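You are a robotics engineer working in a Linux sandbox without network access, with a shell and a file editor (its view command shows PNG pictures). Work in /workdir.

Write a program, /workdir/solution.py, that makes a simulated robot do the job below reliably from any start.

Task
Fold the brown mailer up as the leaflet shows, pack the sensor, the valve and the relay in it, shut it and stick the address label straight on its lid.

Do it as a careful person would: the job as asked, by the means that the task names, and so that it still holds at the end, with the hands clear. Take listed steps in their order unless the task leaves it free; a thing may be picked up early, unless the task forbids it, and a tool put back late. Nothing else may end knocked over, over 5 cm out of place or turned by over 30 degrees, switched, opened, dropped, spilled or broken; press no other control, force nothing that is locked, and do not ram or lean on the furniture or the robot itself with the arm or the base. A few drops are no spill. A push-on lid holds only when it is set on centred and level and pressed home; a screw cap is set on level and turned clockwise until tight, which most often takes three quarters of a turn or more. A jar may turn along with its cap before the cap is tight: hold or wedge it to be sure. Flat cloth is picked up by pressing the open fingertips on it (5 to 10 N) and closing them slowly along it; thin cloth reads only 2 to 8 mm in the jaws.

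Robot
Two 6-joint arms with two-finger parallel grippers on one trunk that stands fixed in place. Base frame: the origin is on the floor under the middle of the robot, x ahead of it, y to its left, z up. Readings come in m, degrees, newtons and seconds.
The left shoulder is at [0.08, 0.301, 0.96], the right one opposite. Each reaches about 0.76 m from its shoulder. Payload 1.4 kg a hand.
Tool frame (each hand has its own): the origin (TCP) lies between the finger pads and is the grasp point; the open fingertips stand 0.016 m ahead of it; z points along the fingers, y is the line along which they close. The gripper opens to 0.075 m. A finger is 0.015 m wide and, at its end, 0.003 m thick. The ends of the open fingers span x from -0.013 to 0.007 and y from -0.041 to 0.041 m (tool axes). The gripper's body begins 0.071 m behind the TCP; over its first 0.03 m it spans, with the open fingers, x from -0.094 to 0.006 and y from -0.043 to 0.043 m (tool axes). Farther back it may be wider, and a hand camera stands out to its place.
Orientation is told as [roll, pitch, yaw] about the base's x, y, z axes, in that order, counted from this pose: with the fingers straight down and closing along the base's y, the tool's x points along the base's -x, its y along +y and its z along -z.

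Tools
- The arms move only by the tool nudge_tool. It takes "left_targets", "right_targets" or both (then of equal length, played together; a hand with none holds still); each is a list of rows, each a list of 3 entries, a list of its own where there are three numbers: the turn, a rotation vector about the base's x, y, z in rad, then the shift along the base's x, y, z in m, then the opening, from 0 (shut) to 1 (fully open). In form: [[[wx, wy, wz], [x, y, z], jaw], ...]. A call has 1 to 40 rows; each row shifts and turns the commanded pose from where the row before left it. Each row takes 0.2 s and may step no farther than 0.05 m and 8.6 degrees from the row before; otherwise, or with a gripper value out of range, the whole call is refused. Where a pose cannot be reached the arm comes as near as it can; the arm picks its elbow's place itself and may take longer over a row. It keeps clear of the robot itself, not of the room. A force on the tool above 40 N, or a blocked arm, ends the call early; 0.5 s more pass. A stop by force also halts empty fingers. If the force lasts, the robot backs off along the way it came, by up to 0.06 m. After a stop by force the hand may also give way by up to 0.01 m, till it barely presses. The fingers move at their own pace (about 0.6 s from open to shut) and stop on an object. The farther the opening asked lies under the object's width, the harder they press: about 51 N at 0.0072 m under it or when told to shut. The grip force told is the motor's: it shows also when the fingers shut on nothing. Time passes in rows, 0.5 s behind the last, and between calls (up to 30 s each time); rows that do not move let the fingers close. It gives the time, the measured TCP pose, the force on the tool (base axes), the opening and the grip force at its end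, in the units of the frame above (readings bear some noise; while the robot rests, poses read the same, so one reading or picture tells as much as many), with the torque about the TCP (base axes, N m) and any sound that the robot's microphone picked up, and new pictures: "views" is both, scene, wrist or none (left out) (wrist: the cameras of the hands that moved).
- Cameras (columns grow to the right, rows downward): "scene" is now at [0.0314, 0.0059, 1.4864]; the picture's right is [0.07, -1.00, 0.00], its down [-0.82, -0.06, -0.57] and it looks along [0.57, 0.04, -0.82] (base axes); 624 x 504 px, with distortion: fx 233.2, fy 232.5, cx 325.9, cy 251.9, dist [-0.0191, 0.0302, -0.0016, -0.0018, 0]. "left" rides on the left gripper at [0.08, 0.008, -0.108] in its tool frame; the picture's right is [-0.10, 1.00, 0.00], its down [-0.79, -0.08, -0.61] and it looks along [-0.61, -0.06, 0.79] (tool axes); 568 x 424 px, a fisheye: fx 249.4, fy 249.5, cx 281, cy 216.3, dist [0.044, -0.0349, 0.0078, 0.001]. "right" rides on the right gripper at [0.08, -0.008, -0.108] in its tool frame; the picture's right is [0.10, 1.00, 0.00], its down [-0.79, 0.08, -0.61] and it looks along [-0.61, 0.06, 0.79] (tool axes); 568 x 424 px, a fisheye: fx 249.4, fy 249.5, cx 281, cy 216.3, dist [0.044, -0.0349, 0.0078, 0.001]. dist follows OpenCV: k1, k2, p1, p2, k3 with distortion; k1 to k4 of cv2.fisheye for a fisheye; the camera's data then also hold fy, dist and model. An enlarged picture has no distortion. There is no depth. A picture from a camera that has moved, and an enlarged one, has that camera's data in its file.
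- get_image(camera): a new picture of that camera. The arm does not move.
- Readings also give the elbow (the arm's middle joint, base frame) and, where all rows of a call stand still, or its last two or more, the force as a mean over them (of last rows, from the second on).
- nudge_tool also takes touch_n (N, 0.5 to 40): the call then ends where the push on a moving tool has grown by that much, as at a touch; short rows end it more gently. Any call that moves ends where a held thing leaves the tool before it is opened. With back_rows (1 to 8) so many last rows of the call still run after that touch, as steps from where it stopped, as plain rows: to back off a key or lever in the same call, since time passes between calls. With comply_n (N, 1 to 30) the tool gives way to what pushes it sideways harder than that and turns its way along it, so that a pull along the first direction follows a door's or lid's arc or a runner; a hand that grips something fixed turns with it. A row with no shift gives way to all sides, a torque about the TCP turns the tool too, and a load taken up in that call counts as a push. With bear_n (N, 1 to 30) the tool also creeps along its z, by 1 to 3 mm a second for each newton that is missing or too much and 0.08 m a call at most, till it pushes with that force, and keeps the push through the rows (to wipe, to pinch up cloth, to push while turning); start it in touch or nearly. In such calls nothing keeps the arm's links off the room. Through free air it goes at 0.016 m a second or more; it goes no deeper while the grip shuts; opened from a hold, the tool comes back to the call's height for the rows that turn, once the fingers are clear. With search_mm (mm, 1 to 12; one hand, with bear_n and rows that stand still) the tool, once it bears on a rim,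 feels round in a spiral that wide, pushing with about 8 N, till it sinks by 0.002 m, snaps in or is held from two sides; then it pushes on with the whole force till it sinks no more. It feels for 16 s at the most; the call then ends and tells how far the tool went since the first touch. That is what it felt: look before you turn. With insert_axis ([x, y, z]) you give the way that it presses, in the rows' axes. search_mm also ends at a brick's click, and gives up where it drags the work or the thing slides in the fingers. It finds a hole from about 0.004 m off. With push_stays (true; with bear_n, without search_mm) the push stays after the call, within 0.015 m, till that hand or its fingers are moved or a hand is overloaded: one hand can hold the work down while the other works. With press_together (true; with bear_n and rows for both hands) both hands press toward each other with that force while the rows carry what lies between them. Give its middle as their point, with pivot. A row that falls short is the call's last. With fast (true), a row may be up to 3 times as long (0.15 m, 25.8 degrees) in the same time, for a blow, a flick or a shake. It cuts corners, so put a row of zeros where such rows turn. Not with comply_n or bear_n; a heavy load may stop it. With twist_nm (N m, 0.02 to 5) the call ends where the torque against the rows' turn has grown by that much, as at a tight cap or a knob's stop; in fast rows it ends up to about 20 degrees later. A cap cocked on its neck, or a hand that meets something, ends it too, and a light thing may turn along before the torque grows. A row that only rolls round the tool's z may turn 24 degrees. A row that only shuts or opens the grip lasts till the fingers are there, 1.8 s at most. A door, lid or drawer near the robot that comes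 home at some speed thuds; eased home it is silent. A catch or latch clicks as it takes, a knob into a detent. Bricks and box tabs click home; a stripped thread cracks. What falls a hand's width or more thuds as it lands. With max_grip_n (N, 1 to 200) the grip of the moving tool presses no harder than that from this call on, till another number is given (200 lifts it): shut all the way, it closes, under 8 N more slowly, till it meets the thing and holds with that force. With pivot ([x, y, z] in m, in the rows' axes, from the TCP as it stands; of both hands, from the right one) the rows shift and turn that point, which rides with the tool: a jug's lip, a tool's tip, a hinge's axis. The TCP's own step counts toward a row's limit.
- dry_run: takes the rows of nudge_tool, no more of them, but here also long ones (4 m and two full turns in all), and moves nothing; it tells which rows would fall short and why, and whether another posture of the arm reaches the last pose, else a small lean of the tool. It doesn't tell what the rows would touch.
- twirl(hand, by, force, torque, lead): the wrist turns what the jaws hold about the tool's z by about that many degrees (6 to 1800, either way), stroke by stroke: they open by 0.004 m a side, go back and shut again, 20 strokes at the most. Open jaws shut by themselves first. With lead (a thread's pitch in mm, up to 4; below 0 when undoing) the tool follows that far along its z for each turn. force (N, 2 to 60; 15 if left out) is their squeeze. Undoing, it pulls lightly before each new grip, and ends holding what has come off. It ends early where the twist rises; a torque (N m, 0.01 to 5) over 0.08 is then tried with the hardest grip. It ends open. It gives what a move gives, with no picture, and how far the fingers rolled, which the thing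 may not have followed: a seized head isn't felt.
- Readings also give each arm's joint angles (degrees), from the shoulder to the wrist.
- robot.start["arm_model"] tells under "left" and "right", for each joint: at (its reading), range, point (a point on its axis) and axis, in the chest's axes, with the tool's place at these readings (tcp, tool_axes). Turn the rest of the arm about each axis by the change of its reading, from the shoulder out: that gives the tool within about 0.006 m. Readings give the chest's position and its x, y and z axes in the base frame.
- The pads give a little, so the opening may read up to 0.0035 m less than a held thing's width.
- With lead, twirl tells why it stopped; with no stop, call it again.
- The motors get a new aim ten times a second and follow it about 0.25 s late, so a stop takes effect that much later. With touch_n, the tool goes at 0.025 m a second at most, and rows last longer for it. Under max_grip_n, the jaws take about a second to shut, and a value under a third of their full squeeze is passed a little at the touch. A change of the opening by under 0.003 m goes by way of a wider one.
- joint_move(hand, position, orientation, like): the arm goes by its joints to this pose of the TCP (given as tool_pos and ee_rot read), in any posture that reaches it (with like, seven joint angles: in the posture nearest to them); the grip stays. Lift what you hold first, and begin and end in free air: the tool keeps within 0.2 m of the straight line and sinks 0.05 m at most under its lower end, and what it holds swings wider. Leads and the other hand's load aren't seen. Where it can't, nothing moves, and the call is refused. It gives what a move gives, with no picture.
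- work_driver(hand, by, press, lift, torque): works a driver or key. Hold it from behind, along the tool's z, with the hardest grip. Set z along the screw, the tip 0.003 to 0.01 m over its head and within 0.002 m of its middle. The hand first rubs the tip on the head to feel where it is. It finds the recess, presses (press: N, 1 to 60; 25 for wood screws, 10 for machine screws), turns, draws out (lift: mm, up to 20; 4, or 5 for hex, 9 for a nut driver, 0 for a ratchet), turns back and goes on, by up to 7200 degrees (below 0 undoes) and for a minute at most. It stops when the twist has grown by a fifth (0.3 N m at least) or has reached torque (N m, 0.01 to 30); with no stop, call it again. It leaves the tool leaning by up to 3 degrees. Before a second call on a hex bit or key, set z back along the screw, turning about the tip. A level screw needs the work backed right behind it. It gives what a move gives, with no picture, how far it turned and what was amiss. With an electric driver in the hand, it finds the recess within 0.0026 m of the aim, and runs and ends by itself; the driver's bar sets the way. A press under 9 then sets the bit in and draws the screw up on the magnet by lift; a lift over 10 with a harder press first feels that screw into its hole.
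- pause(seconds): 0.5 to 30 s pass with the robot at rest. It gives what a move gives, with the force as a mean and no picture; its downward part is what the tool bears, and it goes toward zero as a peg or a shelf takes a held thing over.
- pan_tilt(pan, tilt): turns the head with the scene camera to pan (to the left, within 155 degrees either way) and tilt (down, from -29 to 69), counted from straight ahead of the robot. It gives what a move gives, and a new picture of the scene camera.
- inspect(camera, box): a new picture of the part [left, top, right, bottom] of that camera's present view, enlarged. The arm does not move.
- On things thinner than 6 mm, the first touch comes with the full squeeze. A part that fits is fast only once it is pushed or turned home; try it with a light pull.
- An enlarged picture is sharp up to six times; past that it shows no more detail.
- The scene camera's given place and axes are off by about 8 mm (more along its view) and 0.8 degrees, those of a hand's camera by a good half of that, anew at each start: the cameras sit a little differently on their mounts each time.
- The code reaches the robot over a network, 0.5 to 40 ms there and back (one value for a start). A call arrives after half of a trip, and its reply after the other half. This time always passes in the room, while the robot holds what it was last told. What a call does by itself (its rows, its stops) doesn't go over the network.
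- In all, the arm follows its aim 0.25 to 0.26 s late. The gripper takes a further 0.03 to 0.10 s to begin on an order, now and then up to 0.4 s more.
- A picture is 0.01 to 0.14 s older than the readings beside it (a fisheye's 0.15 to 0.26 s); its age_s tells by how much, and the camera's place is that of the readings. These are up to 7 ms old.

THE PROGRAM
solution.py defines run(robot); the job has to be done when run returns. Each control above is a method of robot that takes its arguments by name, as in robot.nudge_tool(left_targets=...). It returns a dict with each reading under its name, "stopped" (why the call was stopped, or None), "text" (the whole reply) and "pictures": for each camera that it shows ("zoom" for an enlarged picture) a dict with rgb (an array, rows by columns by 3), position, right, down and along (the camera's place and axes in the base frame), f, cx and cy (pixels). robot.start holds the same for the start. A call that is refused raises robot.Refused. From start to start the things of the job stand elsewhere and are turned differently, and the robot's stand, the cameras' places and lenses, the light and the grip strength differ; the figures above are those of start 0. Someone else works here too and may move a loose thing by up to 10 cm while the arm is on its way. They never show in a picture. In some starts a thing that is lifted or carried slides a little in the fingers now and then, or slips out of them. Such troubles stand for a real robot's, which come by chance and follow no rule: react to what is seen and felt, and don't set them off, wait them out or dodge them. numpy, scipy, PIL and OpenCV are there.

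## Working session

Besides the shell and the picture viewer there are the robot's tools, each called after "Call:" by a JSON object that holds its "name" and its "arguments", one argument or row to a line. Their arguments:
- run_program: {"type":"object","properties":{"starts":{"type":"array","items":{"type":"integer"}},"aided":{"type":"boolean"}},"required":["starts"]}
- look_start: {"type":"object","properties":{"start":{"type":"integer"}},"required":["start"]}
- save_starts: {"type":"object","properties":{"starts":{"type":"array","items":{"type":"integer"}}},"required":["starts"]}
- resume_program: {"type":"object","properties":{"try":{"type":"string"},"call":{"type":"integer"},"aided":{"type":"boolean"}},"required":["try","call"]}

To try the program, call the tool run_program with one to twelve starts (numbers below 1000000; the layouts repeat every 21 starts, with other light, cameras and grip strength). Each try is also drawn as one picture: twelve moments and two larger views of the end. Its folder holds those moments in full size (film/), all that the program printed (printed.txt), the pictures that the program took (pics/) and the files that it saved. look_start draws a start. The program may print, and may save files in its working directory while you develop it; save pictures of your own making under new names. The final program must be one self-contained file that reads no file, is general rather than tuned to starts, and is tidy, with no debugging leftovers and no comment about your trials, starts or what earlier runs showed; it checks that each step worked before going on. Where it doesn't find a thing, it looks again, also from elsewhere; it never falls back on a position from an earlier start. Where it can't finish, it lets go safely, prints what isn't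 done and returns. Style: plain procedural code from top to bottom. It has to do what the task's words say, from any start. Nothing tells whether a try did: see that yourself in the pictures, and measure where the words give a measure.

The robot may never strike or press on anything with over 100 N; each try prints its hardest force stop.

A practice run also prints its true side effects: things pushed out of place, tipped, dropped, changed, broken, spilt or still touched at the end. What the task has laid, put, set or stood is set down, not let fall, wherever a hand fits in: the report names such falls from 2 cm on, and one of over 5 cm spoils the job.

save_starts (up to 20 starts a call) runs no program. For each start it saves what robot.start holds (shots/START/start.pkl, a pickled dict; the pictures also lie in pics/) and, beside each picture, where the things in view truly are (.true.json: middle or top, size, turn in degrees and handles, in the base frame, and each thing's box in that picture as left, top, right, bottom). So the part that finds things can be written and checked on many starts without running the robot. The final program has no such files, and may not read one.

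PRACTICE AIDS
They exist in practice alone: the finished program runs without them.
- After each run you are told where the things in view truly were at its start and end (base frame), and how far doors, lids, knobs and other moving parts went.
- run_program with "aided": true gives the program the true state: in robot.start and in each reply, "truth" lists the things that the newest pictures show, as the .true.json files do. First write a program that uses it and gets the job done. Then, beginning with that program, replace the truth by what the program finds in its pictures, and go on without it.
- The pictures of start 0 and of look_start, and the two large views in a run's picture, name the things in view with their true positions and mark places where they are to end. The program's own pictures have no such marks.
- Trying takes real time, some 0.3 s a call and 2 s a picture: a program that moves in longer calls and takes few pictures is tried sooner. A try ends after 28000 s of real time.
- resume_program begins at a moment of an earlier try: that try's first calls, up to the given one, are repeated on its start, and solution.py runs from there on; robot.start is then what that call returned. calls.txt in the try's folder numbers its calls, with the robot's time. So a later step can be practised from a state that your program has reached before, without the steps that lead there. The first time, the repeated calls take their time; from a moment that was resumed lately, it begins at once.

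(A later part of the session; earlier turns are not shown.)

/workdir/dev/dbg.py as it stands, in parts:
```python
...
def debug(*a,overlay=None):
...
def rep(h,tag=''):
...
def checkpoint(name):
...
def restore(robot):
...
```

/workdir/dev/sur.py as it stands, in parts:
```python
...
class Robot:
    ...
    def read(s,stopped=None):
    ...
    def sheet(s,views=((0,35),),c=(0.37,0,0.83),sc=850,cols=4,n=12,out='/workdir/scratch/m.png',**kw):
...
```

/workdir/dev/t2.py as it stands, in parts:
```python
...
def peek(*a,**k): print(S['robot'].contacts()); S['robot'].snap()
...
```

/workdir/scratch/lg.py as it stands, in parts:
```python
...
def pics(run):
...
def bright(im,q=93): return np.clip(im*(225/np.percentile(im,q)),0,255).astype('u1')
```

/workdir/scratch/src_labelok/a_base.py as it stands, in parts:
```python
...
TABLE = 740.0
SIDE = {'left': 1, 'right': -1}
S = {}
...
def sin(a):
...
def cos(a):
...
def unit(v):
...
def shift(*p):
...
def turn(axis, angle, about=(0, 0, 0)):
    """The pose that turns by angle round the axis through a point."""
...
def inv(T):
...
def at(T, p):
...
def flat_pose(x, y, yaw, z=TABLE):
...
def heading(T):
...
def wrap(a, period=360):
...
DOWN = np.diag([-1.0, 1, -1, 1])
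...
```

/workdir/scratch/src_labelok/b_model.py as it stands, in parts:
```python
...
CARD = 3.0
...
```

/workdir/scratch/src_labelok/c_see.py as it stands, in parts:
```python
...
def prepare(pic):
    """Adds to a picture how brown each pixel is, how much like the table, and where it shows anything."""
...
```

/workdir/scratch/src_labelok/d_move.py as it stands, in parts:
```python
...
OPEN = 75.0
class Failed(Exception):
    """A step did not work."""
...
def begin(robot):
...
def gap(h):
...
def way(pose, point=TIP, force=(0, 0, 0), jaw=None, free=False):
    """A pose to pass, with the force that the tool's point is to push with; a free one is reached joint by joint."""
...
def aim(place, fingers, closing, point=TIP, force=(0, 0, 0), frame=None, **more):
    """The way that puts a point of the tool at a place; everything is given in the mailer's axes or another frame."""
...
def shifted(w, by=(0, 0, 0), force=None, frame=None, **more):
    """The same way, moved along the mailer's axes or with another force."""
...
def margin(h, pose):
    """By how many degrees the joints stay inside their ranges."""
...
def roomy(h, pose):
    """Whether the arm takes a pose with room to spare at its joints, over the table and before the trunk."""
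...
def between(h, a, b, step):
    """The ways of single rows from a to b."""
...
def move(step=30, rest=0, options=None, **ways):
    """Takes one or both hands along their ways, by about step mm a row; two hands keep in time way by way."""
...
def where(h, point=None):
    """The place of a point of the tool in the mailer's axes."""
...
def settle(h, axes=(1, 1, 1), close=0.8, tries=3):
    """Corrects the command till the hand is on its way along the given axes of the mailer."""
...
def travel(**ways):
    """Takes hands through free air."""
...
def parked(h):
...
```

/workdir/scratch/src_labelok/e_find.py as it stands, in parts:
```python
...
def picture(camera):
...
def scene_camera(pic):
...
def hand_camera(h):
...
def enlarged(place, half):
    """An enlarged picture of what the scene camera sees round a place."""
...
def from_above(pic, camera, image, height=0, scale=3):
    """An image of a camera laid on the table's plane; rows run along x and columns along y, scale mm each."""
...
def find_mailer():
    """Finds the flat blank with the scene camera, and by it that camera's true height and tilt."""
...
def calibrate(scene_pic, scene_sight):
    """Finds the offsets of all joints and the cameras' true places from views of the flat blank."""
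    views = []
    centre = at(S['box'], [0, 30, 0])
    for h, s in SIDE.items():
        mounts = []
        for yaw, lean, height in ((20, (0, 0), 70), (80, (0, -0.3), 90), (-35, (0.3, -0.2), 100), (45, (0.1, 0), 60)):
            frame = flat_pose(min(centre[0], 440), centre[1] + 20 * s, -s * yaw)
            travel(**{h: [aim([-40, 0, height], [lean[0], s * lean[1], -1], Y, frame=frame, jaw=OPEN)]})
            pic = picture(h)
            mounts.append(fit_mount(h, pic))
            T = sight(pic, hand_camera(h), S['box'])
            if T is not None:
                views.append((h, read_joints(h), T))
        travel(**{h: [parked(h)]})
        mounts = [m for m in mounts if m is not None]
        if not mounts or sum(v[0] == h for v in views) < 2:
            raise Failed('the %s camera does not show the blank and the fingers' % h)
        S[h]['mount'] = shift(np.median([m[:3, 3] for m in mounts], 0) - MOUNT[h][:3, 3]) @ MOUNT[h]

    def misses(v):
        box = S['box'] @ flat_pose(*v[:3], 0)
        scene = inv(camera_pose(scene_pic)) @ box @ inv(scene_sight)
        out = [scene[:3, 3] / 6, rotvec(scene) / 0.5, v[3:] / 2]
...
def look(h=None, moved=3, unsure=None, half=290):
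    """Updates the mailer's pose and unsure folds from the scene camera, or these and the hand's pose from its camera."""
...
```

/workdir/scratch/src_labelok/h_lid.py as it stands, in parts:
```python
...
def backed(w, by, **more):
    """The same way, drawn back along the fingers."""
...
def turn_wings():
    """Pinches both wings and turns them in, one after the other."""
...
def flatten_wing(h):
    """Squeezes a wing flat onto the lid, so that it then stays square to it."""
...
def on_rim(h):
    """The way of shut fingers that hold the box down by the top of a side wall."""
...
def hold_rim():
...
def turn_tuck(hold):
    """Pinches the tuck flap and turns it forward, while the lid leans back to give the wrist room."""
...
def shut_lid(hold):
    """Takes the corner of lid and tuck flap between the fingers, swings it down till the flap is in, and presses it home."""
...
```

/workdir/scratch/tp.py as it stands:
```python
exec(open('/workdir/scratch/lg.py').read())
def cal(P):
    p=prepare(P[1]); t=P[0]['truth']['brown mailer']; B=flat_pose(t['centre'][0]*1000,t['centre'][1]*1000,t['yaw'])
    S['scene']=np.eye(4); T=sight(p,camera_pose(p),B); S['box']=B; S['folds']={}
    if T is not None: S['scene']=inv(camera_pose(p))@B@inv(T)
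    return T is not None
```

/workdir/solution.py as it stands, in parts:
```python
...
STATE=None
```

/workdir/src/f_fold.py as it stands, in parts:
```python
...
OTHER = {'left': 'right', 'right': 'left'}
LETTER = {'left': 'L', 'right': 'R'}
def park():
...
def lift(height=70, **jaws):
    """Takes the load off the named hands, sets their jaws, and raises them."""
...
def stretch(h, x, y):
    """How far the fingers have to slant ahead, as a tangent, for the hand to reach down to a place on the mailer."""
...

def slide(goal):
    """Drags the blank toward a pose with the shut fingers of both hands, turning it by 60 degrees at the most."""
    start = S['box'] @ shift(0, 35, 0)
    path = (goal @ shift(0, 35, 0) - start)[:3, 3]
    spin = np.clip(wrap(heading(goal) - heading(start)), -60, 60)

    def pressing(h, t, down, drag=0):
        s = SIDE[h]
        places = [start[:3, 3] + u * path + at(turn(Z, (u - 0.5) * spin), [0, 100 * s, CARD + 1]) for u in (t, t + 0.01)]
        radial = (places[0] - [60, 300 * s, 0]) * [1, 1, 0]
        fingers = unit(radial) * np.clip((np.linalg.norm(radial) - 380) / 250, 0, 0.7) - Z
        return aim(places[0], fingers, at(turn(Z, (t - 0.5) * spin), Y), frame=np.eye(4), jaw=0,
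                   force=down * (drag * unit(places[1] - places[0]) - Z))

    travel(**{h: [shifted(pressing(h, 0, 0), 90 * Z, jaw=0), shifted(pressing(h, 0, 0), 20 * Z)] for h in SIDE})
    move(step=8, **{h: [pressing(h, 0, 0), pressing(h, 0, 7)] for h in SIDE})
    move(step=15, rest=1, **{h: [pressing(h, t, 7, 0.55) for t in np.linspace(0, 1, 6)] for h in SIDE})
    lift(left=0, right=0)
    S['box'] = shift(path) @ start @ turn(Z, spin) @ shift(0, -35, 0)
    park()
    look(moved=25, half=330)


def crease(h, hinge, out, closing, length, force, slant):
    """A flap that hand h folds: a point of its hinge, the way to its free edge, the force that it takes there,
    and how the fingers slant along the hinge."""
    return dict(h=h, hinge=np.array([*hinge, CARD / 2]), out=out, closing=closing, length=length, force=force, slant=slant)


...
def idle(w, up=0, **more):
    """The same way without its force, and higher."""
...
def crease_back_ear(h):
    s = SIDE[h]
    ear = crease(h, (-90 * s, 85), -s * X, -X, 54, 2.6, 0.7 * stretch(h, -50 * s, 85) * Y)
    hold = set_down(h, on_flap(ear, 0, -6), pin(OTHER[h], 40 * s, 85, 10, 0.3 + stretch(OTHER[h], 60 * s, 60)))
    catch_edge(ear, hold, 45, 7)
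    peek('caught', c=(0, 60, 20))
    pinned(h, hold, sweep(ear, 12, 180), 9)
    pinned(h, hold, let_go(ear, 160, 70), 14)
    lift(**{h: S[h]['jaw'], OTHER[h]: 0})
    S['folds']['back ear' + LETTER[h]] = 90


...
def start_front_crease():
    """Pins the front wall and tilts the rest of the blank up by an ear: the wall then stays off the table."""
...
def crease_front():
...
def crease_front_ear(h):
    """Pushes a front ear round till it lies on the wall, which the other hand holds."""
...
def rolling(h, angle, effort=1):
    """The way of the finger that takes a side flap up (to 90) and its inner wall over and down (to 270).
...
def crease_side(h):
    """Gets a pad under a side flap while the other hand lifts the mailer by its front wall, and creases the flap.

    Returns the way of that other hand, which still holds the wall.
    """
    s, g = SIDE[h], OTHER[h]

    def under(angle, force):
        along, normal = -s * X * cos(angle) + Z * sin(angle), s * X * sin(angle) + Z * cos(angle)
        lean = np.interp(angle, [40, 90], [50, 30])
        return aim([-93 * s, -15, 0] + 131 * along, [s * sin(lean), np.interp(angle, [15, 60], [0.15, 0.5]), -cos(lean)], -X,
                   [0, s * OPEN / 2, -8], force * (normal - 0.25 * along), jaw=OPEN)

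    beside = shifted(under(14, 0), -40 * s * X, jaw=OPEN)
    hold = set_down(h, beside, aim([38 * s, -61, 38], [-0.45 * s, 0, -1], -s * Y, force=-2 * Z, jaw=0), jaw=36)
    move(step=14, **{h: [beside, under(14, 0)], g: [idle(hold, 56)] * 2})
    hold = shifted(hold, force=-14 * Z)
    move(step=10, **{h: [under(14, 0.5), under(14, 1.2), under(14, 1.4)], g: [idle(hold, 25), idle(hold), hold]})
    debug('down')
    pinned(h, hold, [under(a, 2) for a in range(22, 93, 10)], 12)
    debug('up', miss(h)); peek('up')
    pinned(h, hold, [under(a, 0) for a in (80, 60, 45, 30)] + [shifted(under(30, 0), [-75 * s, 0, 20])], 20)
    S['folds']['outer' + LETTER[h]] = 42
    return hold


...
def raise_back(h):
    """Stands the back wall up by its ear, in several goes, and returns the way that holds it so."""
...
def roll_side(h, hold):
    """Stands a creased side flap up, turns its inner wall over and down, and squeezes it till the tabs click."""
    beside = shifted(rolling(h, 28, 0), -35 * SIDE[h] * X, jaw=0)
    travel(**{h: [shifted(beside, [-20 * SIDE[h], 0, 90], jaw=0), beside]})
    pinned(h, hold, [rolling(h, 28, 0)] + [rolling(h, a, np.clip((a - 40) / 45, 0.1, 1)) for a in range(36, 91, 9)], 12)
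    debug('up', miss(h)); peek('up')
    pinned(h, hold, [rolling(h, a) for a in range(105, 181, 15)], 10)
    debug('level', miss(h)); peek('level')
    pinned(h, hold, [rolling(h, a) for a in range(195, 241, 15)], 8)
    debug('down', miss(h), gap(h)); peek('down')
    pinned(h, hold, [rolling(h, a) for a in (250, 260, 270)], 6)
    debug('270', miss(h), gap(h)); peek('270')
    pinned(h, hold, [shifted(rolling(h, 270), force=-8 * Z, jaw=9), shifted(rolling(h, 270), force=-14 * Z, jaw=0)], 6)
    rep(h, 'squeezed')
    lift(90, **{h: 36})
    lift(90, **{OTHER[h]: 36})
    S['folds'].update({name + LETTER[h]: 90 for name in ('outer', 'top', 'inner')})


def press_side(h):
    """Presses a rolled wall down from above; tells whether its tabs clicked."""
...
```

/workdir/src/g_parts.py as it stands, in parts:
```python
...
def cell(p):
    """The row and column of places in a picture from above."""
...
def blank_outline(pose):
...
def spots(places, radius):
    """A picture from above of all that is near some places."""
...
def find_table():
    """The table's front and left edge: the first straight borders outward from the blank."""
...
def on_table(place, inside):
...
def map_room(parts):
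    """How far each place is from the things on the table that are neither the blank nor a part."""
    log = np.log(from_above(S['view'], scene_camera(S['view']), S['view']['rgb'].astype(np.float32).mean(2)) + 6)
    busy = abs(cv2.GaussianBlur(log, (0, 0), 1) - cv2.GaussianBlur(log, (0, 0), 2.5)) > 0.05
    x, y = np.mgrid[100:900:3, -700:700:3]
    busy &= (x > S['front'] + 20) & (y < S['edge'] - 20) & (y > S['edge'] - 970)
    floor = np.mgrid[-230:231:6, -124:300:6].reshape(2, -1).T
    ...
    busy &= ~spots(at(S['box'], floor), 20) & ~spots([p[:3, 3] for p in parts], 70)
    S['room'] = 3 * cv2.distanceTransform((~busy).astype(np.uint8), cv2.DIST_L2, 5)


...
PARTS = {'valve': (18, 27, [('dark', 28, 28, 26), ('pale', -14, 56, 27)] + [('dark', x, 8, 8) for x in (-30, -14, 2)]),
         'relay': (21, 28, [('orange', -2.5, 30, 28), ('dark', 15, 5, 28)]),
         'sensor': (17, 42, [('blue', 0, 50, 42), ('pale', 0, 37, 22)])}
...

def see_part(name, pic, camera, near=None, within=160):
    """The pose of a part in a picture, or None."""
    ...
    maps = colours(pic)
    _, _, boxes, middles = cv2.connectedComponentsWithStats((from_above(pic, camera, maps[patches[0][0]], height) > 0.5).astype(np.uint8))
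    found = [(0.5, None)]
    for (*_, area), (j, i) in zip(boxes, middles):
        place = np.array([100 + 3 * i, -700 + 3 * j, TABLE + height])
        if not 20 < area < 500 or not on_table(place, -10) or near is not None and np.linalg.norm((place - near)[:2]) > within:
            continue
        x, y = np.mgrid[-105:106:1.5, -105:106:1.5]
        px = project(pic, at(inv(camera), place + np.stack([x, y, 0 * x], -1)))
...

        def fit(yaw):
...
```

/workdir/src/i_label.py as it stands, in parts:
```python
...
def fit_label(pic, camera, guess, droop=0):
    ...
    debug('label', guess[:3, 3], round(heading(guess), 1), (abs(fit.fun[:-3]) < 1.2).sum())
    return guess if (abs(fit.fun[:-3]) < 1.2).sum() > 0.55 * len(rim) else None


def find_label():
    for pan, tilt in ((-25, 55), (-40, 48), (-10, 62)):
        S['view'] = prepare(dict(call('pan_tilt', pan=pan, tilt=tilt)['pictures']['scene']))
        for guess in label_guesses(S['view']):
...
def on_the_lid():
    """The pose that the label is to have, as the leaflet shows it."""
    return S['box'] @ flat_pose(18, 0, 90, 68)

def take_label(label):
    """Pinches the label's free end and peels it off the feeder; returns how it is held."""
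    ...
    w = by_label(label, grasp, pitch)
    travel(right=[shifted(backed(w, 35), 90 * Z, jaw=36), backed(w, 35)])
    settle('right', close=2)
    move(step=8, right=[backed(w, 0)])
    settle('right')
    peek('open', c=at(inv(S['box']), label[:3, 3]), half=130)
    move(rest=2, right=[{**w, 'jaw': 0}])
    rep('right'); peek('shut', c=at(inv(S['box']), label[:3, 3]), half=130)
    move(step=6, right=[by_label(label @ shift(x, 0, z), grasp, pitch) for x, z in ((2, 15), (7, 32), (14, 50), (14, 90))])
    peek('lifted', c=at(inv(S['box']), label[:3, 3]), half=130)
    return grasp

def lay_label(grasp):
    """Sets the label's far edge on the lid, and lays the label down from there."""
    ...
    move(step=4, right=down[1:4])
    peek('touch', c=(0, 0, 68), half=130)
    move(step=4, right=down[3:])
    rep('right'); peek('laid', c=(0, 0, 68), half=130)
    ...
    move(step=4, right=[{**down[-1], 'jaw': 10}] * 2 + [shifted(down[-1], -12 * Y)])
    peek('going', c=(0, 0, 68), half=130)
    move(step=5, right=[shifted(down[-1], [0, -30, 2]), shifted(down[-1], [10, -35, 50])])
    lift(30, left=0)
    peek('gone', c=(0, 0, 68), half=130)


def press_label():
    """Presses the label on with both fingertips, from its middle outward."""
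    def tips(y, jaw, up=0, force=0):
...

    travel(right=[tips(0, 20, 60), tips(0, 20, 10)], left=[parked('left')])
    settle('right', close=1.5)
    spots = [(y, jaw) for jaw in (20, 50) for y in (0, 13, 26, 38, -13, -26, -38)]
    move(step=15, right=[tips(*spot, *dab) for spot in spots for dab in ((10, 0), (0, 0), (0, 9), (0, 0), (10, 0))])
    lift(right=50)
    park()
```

```bash
cd /workdir; python3 - <<'E'
s=open('src/f_fold.py').read()
s=s.replace("10, 0.3 + stretch(OTHER[h], 60 * s, 60)))","10, max(0.3, stretch(OTHER[h], 35 * s, 90))))")
s=s.replace('''        lean = np.interp(angle, [40, 90], [50, 30])
''','''        lean, jaw = np.interp(angle, [40, 90], [50, 30]), np.interp(angle, [45, 85], [OPEN, 45])
''').replace("[0, s * OPEN / 2, -8], force * (normal - 0.25 * along), jaw=OPEN)","[0, s * jaw / 2, -8], force * (normal - 0.25 * along), jaw=jaw)")
s=s.replace("beside = shifted(under(14, 0), -40 * s * X, jaw=OPEN)","beside = shifted(under(14, 0), -34 * s * X, jaw=OPEN)")
s=s.replace("beside = shifted(rolling(h, 28, 0), -35 * SIDE[h] * X, jaw=0)","beside = shifted(rolling(h, 28, 0), -25 * SIDE[h] * X, jaw=0)")
a=s.index("def slide(goal):"); b=s.index("def crease(h, hinge")
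s=s[:a]+s[b:]
open('src/f_fold.py','w').write(s)

s=open('src/e_find.py').read()
s=s.replace("frame = flat_pose(min(centre[0], 440), centre[1] + 20 * s, -s * yaw)","frame = flat_pose(np.clip(centre[0], 380, 440), s * max(s * centre[1] + 20, -30), -s * yaw)")
s=s.replace("        travel(**{h: [parked(h)]})\n        mounts =","        travel(**{h: [aside(h)]})\n        mounts =")
open('src/e_find.py','w').write(s)

s=open('src/d_move.py').read()
s=s.rstrip()+'''


def aside(h):
    """The way on which an arm hides nothing of the table."""
    return way(shift(200, 470 * SIDE[h], 1010) @ turn(Z, 30 * SIDE[h]) @ DOWN, jaw=OPEN)


'''
open('src/d_move.py','w').write(s)

s=open('src/g_parts.py').read()
s=s.replace("S['room'] = 3 * cv2.distanceTransform((~busy).astype(np.uint8), cv2.DIST_L2, 5)","S['room'] = np.minimum(3 * cv2.distanceTransform((~busy).astype(np.uint8), cv2.DIST_L2, 5), 200).round()")
s=s.replace('''    _, _, boxes, middles = cv2.connectedComponentsWithStats((from_above(pic, camera, maps[patches[0][0]], height) > 0.5).astype(np.uint8))
    found = [(0.5, None)]
    for (*_, area), (j, i) in zip(boxes, middles):
        place = np.array([100 + 3 * i, -700 + 3 * j, TABLE + height])
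        if not 20 < area < 500 or not on_table(place, -10) or near is not None and np.linalg.norm((place - near)[:2]) > within:
            continue
''','''    _, _, boxes, middles = cv2.connectedComponentsWithStats((from_above(pic, camera, maps[patches[0][0]], height) > 0.5).astype(np.uint8))
    places = [np.array([100 + 3 * i, -700 + 3 * j]) for (*_, area), (j, i) in zip(boxes, middles) if 20 < area < 500]
    if near is not None:
        places = [p for p in places + [near[:2, 3]] if np.linalg.norm(p - near[:2, 3]) < 130]
    found = [(0.5, None)]
    for place in [np.r_[p, TABLE + height] for p in places if on_table(p, -10)]:
''').replace("near=None, within=160","near=None")
s=s.rstrip()+'''


def find_parts(*names):
    """Finds parts with the scene camera: on the left first, then all over the table with the arms aside."""
    missing = list(names)
    for x, y, half in ((480, 270, 340), (480, 330, 300), (450, 0, 250), (480, -300, 320), (680, 150, 300)):
        pic = enlarged([x, y, TABLE], half)
        for name in names:
            part = see_part(name, pic, scene_camera(pic)) if name in missing else None
            if part is not None:
                S['parts'][name] = part
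                missing.remove(name)
        if not missing:
            return
        travel(**{h: [aside(h)] for h in SIDE})
    raise Failed('the %s is not to be seen' % missing[0])


# ---------------------------------------------------------------- carrying the parts

HAND = np.array([(x, y, z) for x in (-96, -45, 7) for y in (-48, 48) for z in (-62, -84)] + [(0, -42, 16), (0, 42, 16)]
                + [(x, 0, -120) for x in (50, 80, 105)] + [(x, y, z) for x in (-80, -10) for y in (-35, 35) for z in (-140, -200, -260)])
SLOTS = {'sensor': (0, 0), 'valve': (-48, -14), 'relay': (48, 14)}  # where each lies in the box, and how the hand leans there


def gripping(pose, slant, up=0, **more):
    """The way of fingers that have a part between them; they slant along its x axis."""
    return aim([0, 0, 11.5 + up], [sin(slant), 0, -cos(slant)], Y, [0, 0, 8], frame=pose, **more)


def unhindered(h, ways):
    """Whether a hand passes these ways clear of the standing box, the feeder, the leaflet and what stands beside the table."""
    path = [ways[0]] + [w for a, b in zip(ways, ways[1:]) for w in between(h, a, {**b, 'free': True}, 45)]
    points = np.vstack([at(w['pose'], HAND) for w in path])
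    x, y, z = at(inv(S['box']), points).T
    near_box = (abs(x) < 105) & (abs(y) < 72) & (z < 85) | (abs(x) < 150) & (y > 50) & (y < 110) & (z < 260)
    crowded = (S['room'][cell(points)] < 6) & (z < np.where(points[:, 0] > S['front'] + 480, 300, 90))
    beside = (points[:, 1] > S['edge'] + 20) & (points[:, 0] > S['front'] + 160) & (z < 260)
    return all(roomy(h, w['pose']) for w in ways) and not np.any(crowded | beside | near_box & (S['folds'].get('back', 0) > 45))


def route_to(goal, slant, up):
    """The ways that take a held part over its place; into the box they lead over the left wall."""
    if goal[2, 3] < TABLE + 1:
        return [gripping(goal, slant, up)]
    level = S['box'] @ flat_pose(0, 0, 90, 0)
    return [gripping(S['box'] @ flat_pose(-215, -10, 90, 0), slant, 90), gripping(level @ shift(0, -at(inv(S['box']), goal[:3, 3])[0], 0), slant, 90)]


def plan_grip(name, goal):
    """The hand, the part's pose as the jaws will turn it, and the slant, with which it can go to a goal; or None."""
    boxed = goal[2, 3] > TABLE + 1
    options = [(abs(skew) + abs(slant - (35 if boxed else 15)) / 2 + 25 * (spin % 180 > 0) + 60 * (h == 'right'), h, spin + skew, slant)
               for h in (['left'] if boxed else SIDE) for spin in range(0, 360, 90 if name == 'relay' and not boxed else 180)
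               for skew in (0, 12, -12, 24, -24) for slant in (range(30, 46, 5) if boxed else range(0, 61, 10))]
    for _, h, spin, slant in sorted(options):
        part = S['parts'][name] @ turn(Z, spin)
        ways = [gripping(part, slant), gripping(part, slant, 60)] + route_to(goal, slant, 60)[:1]
        if unhindered(h, ways + [gripping(goal, slant)] * (not boxed)):
            return h, part, slant


def pull_closer(name):
    """Drags a part that is too far to grip toward the left shoulder, with shut fingers on its top."""
    place = S['parts'][name][:3, 3]
    radial = unit((place - [60, 300, 0]) * [1, 1, 0])
    frame = flat_pose(*place[:2], np.degrees(np.arctan2(radial[1], radial[0])), TABLE + PARTS[name][0])

    def pressing(x, up, force):
        return aim([x, 0, up], [sin(60), 0, -cos(60)], Y, [6, 0, 16], force * np.array([-0.5, 0, -1]), frame, jaw=0)

    if margin('left', pressing(0, 25, 0)['pose']) < 0:
        raise Failed('the %s is out of reach' % name)
    travel(left=[pressing(-60, 80, 0), pressing(0, 20, 0)])
    move(step=10, left=[pressing(0, 0, 0), pressing(0, 0, 4), pressing(-90, 0, 4), pressing(-90, 0, 0), pressing(-100, 60, 0)])


def carry(name, goal):
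    """Picks a part up and sets it down at a goal, unless it has moved or slips; tells whether it found a grip for that."""
    plan = plan_grip(name, goal)
    if plan is None:
        return False
    h, part, slant = plan
    width = PARTS[name][1]
    debug('carry', name, h, slant, round(heading(part)))
    travel(**{h: [gripping(part, slant, 60, jaw=OPEN)]})
    seen = see_part(name, picture(h), hand_camera(h), part)
    debug('seen', None if seen is None else ((inv(S['parts'][name]) @ seen)[:2, 3], wrap(heading(seen) - heading(S['parts'][name]), 180)))
    if seen is not None and np.linalg.norm((seen - part)[:2, 3]) < 15 and abs(wrap(heading(seen) - heading(S['parts'][name]), 180)) < 15:
        part = shift(*(seen - part)[:2, 3], 0) @ part
    elif S.pop('doubt', None) != name:
        S['doubt'] = name
        return True
    move(step=12, **{h: [gripping(part, slant, 30, jaw=width + 30), gripping(part, slant)]})
    move(rest=3, **{h: [gripping(part, slant, jaw=0)]})
    rep(h, 'grip')
    move(step=15, **{h: [gripping(part, slant, 60)]})
    for w in route_to(goal, slant, 60):
        if gap(h) > 10:
            travel(**{h: [w]})
    if gap(h) > 10:
        move(step=12, **{h: [gripping(goal, slant, 30)]})
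        settle(h, close=3, tries=2)
        move(step=6, **{h: [gripping(goal, slant), gripping(goal, slant, force=-Z)]})
        rep(h, 'down')
        move(rest=2, **{h: [gripping(goal, slant, jaw=gap(h) + 10)]})
        move(step=15, **{h: [gripping(goal, slant, 15), route_to(goal, slant, 60)[-1]]})
    travel(**{h: route_to(goal, slant, 60)[-2::-1]} if goal[2, 3] > TABLE + 1 and abs(where(h)[0]) < 200 else {h: [S[h]['way']]})
    return True


def free_place(name, taken):
    """A pose near the left arm, away from the places that are taken."""
    others = [p[:3, 3] for other, p in S['parts'].items() if other != name]
    x, y = np.mgrid[100:900:3, -700:700:3]
    free = ~taken & (S['room'] > 70) & (x > S['front'] + 60) & (y < S['edge'] - 55) & (np.hypot(x - 60, y - 300) < 620)
    for p in others:
        free &= np.hypot((x - p[0]) / 105, (y - p[1]) / 85) > 1
    if not free.any():
        raise Failed('there is no room for the %s' % name)
    best = np.argmin(np.where(free, np.hypot(x - 520, y - 330), 1e9))
    return flat_pose(x.flat[best], y.flat[best], 0)


def put_aside(name, taken):
    if not carry(name, free_place(name, taken)):
        pull_closer(name)


def clear_away(taken):
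    """Takes the parts off the places that the blank and the hands need."""
    for _ in range(10):
        name = next((name for name, part in S['parts'].items() if taken[cell(part[:3, 3])]), None)
        if name is None:
            return
        put_aside(name, cv2.dilate(taken.astype(np.uint8), np.ones((7, 7))) > 0)
        park()
        find_parts(*PARTS)
    raise Failed('the parts cannot be cleared away')


def in_box(name):
    x, y, _ = at(inv(S['box']), S['parts'][name][:3, 3])
    return abs(x) < 80 and abs(y) < 55


def pack():
    for _ in range(12):
        find_parts(*PARTS)
        name = next((name for name in SLOTS if not in_box(name)), None)
        if name is None:
            return
        x, lean = SLOTS[name]
        if not carry(name, S['box'] @ flat_pose(x, 1, 90, CARD + abs(lean) / 5) @ turn(X, lean, 11.5 * Z) @ shift(0, 0, 0)):
            put_aside(name, spots(area(S['box'], 170, -130, 400), 60))
        park()
        look(moved=5, unsure={'lid': 4})
    raise Failed('the parts cannot be packed')


# ---------------------------------------------------------------- bringing the blank into place

MIDDLE = shift(0, 35, 0)  # the point round which it is turned


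def area(pose, half, near, far):
    """Points all over an oblong before the mailer's pose."""
    return at(pose, [(x, y, 0) for x in np.linspace(-half, half, half // 6) for y in np.linspace(near, far, (far - near) // 12)])


def crowding(points, wanted):
    return np.sum((wanted - S['room'][cell(points)]).clip(0) ** 2) / wanted ** 2


def work_pose():
    """Where the blank can be folded with room for the hands, and with the fewest parts in the way."""
    x = max(395, S['front'] + 78)

    def cost(y):
        pose = flat_pose(x, y, -90)
        hands = np.vstack([area(pose, 320, -55, 85), area(pose, 190, -85, 200)])
        return 30 * crowding(hands, 10) + abs(y) + 3 * max(y + 400 - S['edge'], 0)

    return flat_pose(x, min(range(-100, 141, 10), key=cost), -90)


def swept_by(route):
    """The points that the blank's outline passes on a route of (x, y, yaw) of its middle."""
    stations = np.vstack([np.linspace(a, b, 10) for a, b in zip(route, route[1:])])
    outline = blank_outline(inv(MIDDLE))[::2, :2] @ [1, 1j]
    points = outline * np.exp(1j * np.radians(stations[:, 2:])) + (stations[:, :2] @ [1, 1j])[:, None]
    return np.stack([points.real, points.imag], -1).reshape(-1, 2)


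def station(pose):
    return np.array([*(pose @ MIDDLE)[:2, 3], heading(pose)])


def plan_route(goal):
    """The route to a pose that keeps the blank off the feeder and the leaflet, straight or by way of a place to turn."""
    a, b = station(S['box']), station(goal)
    short = wrap(b[2] - a[2])
    routes = []
    for spin in [short] + [short - 360 * np.sign(short)] * bool(abs(short) > 100):
        end = np.r_[b[:2], a[2] + spin]
        routes += [np.array([a, end])] + [np.array([a] + [(x, y, a[2] + t * spin) for t in turns] + [end])
                                         for x in range(int(b[0]) - 30, int(b[0]) + 60, 30) for y in range(-120, 151, 30)
                                         for turns in ([0], [0.5], [1], [0, 1])]
    return min(routes, key=lambda r: crowding(swept_by(r), 18) / (len(r) - 1) + len(r) + abs(np.diff(r, axis=0)).sum() / 100)


def slide(goal):
    """Drags the blank toward (x, y, yaw) with the shut fingers of both hands, turning it by 50 degrees at the most."""
    start = station(S['box'])
    spin = wrap(goal[2] - start[2])
    path = np.r_[goal[:2] - start[:2], spin] / (abs(spin) // 50 + 1)

    def pressing(h, t, down, drag=0):
        s = SIDE[h]
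        places = [at(flat_pose(*(start + u * path)[:2], (u - 0.5) * path[2]), [0, 100 * s, CARD + 1]) for u in (t, t + 0.01)]
        radial = (places[0] - [60, 300 * s, 0]) * [1, 1, 0]
        fingers = unit(radial) * np.clip((np.linalg.norm(radial) - 420) / 250, 0, 0.8) - Z
        return aim(places[0], fingers, at(turn(Z, (t - 0.5) * path[2]), Y), frame=np.eye(4), jaw=0,
                   force=down * (drag * unit(places[1] - places[0]) - Z))

    travel(**{h: [shifted(pressing(h, 0, 0), 90 * Z, jaw=0), shifted(pressing(h, 0, 0), 20 * Z)] for h in SIDE})
    move(step=8, **{h: [pressing(h, 0, 0), pressing(h, 0, 7)] for h in SIDE})
    move(step=15, rest=1, **{h: [pressing(h, t, 7, 0.55) for t in np.linspace(0, 1, 6)] for h in SIDE})
    lift(left=0, right=0)
    S['box'] = flat_pose(*(start + path)) @ inv(MIDDLE)
    park()
    look(moved=25, half=330)


def place_blank():
    """Clears the parts away and slides the blank to where it is to be folded."""
    goal = work_pose()
    route = plan_route(goal)
    debug('route', route)
    later = shutting_pose(goal)
    hands = np.vstack([area(goal, 285, -45, 20), area(goal, 170, -130, 125), area(later, 165, -130, 400), blank_outline(goal)])
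    clear_away(spots(swept_by(route), 55) | spots(hands, 50))
    for i, stop in enumerate(route[1:], 2):
        for _ in range(7):
            off = stop - station(S['box'])
            if max(np.linalg.norm(off[:2]) / 12, abs(wrap(off[2])) / 3.5) < (1 if i == len(route) else 2):
                break
            slide(stop)
        else:
            raise Failed('the blank does not slide into place')


def shutting_pose(pose):
    """Where the box is packed and shut."""
    x = max(418, S['front'] + 72)
    y = min(range(-100, 141, 10), key=lambda y: 30 * crowding(area(flat_pose(x, y, -90), 125, -85, 85), 10) + abs(y - np.clip(pose[1, 3], -40, 10)))
    return flat_pose(x, y, -90)


def drag_box(goal):
    """Takes the box to a pose by its front wall."""
    for _ in range(3):
        if np.linalg.norm((goal - S['box'])[:2, 3]) < 10 and abs(wrap(heading(goal) - heading(S['box']))) < 2.5:
            return
        h = 'left' if S['box'][1, 3] > 60 else 'right'
        hold = on_front_wall(h, 0)
        travel(**{h: [idle(hold, 90, jaw=36), idle(hold, 45)]})
        move(step=12, **{h: [hold] + [{**hold, 'jaw': 0}] * 4})
        pull = 0.6 * unit((goal - S['box'])[:3, 3])
        S['box'] = goal
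        move(step=10, rest=1, **{h: [{**on_front_wall(h, 0), 'force': pull}]})
        lift(90, **{h: 36})
        park()
        look(moved=8, unsure={'lid': 4})


def on_front_wall(h, down):
    return aim([-30 * SIDE[h], -61, 42], [0.45 * SIDE[h], 0, -1], SIDE[h] * Y, force=-down * Z)


'''
open('src/g_parts.py','w').write(s)

s=open('src/i_label.py').read()
s=s.replace('''    for pan, tilt in ((-25, 55), (-40, 48), (-10, 62)):
''','''    travel(right=[aside('right')])
    for pan, tilt in ((0, 58), (-25, 55), (-40, 48)):
''')
s=s.replace("return S['box'] @ flat_pose(18, 0, 90, 68)","return S['box'] @ flat_pose(18, -2, 90, 68)")
s=s.replace('''    travel(right=[tips(0, 20, 60), tips(0, 20, 10)], left=[parked('left')])
    settle('right', close=1.5)
''','''    hold = on_rim('left')
    travel(left=[idle(hold, 30), idle(hold, 10)], right=[S['right']['way']])
    move(step=8, left=[idle(hold), hold])
    travel(right=[tips(0, 20, 60), tips(0, 20, 10)])
    settle('right', close=1.5)
''').replace("for dab in ((10, 0), (0, 0), (0, 9), (0, 0), (10, 0))])\n    lift(right=50)","for dab in ((8, 0), (0, 0), (0, 7), (0, 0), (8, 0))])\n    lift(left=0, right=50)")
s=s.replace("    return guess if (abs(fit.fun[:-3]) < 1.2).sum() > 0.55 * len(rim) else None","    return guess if (abs(fit.fun[:-3]) < 1.2).mean() * len(J) > (0.35 if droop else 0.55) * len(rim) else None")
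s=s.replace("    settle('right', close=2)\n    move(step=8, right=[backed(w, 0)])","    settle('right', close=2)\n    move(step=8, right=[backed(w, 0)])")
s=s.replace("    travel(right=[shifted(backed(w, 35), 90 * Z, jaw=36), backed(w, 35)])","    travel(right=[shifted(backed(w, 35), 90 * Z, jaw=36)])\n    peek('over', 'right')\n    travel(right=[backed(w, 35)])")
s=s.replace("    peek('open', c=at(inv(S['box']), label[:3, 3]), half=130)\n","").replace("rep('right'); peek('shut', c=at(inv(S['box']), label[:3, 3]), half=130)","rep('right')").replace("    peek('lifted', c=at(inv(S['box']), label[:3, 3]), half=130)\n","")
s=s.replace("    peek('touch', c=(0, 0, 68), half=130)\n","").replace("    peek('going', c=(0, 0, 68), half=130)\n","").replace("    peek('gone', c=(0, 0, 68), half=130)\n","")
open('src/i_label.py','w').write(s.rstrip()+'\n\n\n')
E
cat > src/j_job.py <<'E'
# ---------------------------------------------------------------- the job

def check(moved=8, **unsure):
    park()
    look(moved=moved, unsure={name.replace('_', ' '): spread for name, spread in unsure.items()})


def survey():
    travel(**{h: [aside(h)] for h in SIDE})
    calibrate(*find_mailer())
    S['view'] = picture('scene')
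    look(moved=3, half=330)
    find_table()
    S['parts'] = {}
    find_parts(*PARTS)
    map_room(S['parts'].values())


def first_ear():
    crease_back_ear('left')
    check(back_earL=8)


def front_wall():
    start_front_crease()
    check(front=4)
    crease_front()
    check(front=5, front_earL=8, front_earR=8)


def ears():
    crease_back_ear('right')
    crease_front_ear('left')
    crease_front_ear('right')
    check(front=4, front_earL=6, front_earR=6, back_earR=6)
    S['first'] = 'right' if S['box'][1, 3] > 35 else 'left'


def first_flap():
    h = S['first']
    crease_side(h)
    lift(**{h: OPEN, OTHER[h]: 36})
    check(**{'outer' + LETTER[h]: 6})


def first_side():
    h = S['first']
    roll_side(h, raise_back(OTHER[h]))
    check(10, back=5)
    debug('click', press_side(h))
    check(back=3)


def second_side():
    h = OTHER[S['first']]
    roll_side(h, crease_side(h))
    check(10, back=3)
    debug('click', press_side(h))
    check(back=3, lid=3)


def packing():
    S['place'] = shutting_pose(S['box'])
    drag_box(S['place'])
    pack()
    drag_box(S['place'])


def wings():
    turn_wings()
    look(moved=10, unsure={'lid': 4, 'wingL': 6, 'wingR': 6})
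    for h in SIDE:
        flatten_wing(h)
        look(moved=10, unsure={'lid': 4, 'wingL': 6, 'wingR': 6})


def lid():
    hold = hold_rim()
    turn_tuck(hold)
    look(moved=5, unsure={'lid': 5, 'tuck': 6})
    shut_lid(hold)
    check(lid=4)


def label():
    lay_label(take_label(find_label()))
    press_label()
    peek('end', c=(0, 0, 68), half=130)


STEPS = (survey, place_blank, first_ear, front_wall, ears, first_flap, first_side, second_side, packing, wings, lid, label)


E
cat > dev/e32.py <<'E'
def run(robot):
    if STATE: restore(robot)
    else: begin(robot); S['step']=0
    while S['step']<len(STEPS):
        f=STEPS[S['step']]; f(); S['step']+=1; checkpoint(f.__name__)
        if f.__name__==globals().get('UNTIL'): break
E
cat > scratch/t.py <<'E'
exec(open('/workdir/scratch/tp.py').read())
I=[]; debug=lambda *a,**k:0
for n in range(12):
    P=pics(f'057_start{n}'); ok=cal(P); p=prepare(P[2]); t0=time.time(); S['view']=prepare(P[0]); find_table()
    S['parts']={k:see_part(k,p,scene_camera(p)) for k in PARTS}; map_room(S['parts'].values())
    for h in SIDE: S[h]=dict(offsets=np.zeros(6))
    im=bright(from_above(S['view'],scene_camera(S['view']),S['view']['rgb'])).copy()
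    goal=work_pose(); route=plan_route(goal); later=shutting_pose(goal)
    hands = np.vstack([area(goal, 285, -45, 20), area(goal, 170, -130, 125), area(later, 165, -130, 400), blank_outline(goal)])
    taken=spots(swept_by(route), 55) | spots(hands, 50); im[taken]=im[taken]*0.8
    im[cell(swept_by(route))]=(0,120,255); im[cell(blank_outline(goal))]=(255,255,0); out=[]
    for k in PARTS:
        if taken[cell(S['parts'][k][:3,3])]:
            g=free_place(k,cv2.dilate(taken.astype(np.uint8), np.ones((7, 7))) > 0); pl=plan_grip(k,g); out.append((k,pl and (pl[0][0],round(wrap(heading(pl[1])-heading(S['parts'][k]),90)),pl[2]))); S['parts'][k]=g
            cv2.circle(im,tuple(int(v) for v in cell(g[:3,3])[::-1]),8,(255,0,255),-1)
    S['box']=later; S['folds']={'back':88}
    for k,(x,lean) in SLOTS.items():
        pl=plan_grip(k,S['box'] @ flat_pose(x, 1, 90, CARD + abs(lean) / 5) @ turn(X, lean, 11.5 * Z)); out.append(pl and (round(wrap(heading(pl[1])-heading(S['parts'][k]),90)),pl[2]))
    print(n,goal[:2,3],later[:2,3],route.round().tolist(),'min room',S['room'][cell(swept_by(route))].min(),out,round(time.time()-t0,1)); I.append(im[::-1,::-1].copy())
sheet(I,4,390)
E
python3 scratch/t.py
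```

```text
0 [395. 120.] [418.  10.] [[437.0, 97.0, -54.0], [430.0, 120.0, -90.0]] min room 16.0 [(0, 35), (0, 35), (0, 35)] 0.7
1 [395.   0.] [418.   0.] [[445.0, 16.0, -79.0], [430.0, 0.0, -90.0]] min room 16.0 [(0, 35), (0, 35), (0, 35)] 0.9
2 [395. 130.] [418.  10.] [[388.0, 70.0, -106.0], [430.0, 130.0, -90.0]] min room 31.0 [('valve', ('l', 0, 10)), ('relay', ('l', 0, 10)), ('sensor', ('l', 0, 20)), (0, 35), (0, 35), (0, 35)] 0.6
3 [395.   0.] [418.   0.] [[517.0, -9.0, 41.0], [430.0, 0.0, 270.0]] min room 19.0 [('valve', ('l', 0, 20)), ('relay', ('l', 0, 10)), (-24, 35), (0, 35), (0, 35)] 0.8
4 [395.   0.] [418.   0.] [[469.0, -97.0, -83.0], [430.0, 0.0, -90.0]] min room 16.0 [('valve', ('l', 0, 10)), ('relay', ('l', 0, 30)), ('sensor', ('l', 0, 10)), (0, 35), (0, 35), (0, 35)] 0.5
5 [395. -30.] [418. -30.] [[405.0, -137.0, -58.0], [400.0, -120.0, -58.0], [400.0, -120.0, -90.0], [430.0, -30.0, -90.0]] min room 0.0 [('relay', ('l', 0, 20)), ('sensor', ('l', 0, 10)), (0, 35), (0, 35), (0, 35)] 0.5
6 [395.   0.] [418.   0.] [[421.0, -97.0, 51.0], [430.0, 0.0, -90.0]] min room 46.0 [('valve', ('l', 0, 10)), ('relay', ('l', 0, 20)), ('sensor', ('l', 0, 10)), (0, 35), (0, 35), (0, 35)] 0.7
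7 [395.  50.] [418.  10.] [[373.0, -6.0, -98.0], [400.0, 120.0, -98.0], [400.0, 120.0, -90.0], [430.0, 50.0, -90.0]] min room 0.0 [('sensor', ('l', 0, 20)), (0, 35), (0, 35), (0, 35)] 0.6
8 [395.   0.] [418.   0.] [[485.0, -54.0, -68.0], [430.0, 0.0, -90.0]] min room 30.0 [('relay', ('l', 0, 20)), ('sensor', ('l', 0, 20)), (0, 35), (0, 35), (0, 35)] 0.4
9 [395. -30.] [418. -30.] [[406.0, -26.0, -95.0], [430.0, -30.0, -90.0]] min room 40.0 [('valve', ('l', 0, 10)), ('relay', ('l', 0, 10)), ('sensor', ('l', 0, 10)), (0, 35), (0, 35), (0, 35)] 0.5
10 [433.   0.] [427.   0.] [[474.0, 22.0, 144.0], [468.0, 0.0, 270.0]] min room 65.0 [('valve', ('l', 0, 10)), (0, 35), (0, 35), (0, 35)] 0.5
11 [395.   0.] [418.   0.] [[403.0, -6.0, -88.0], [430.0, 0.0, -90.0]] min room 54.0 [('valve', ('l', 0, 10)), ('relay', ('l', 0, 40)), (0, 35), (0, 35), (0, 35)] 1.0
```

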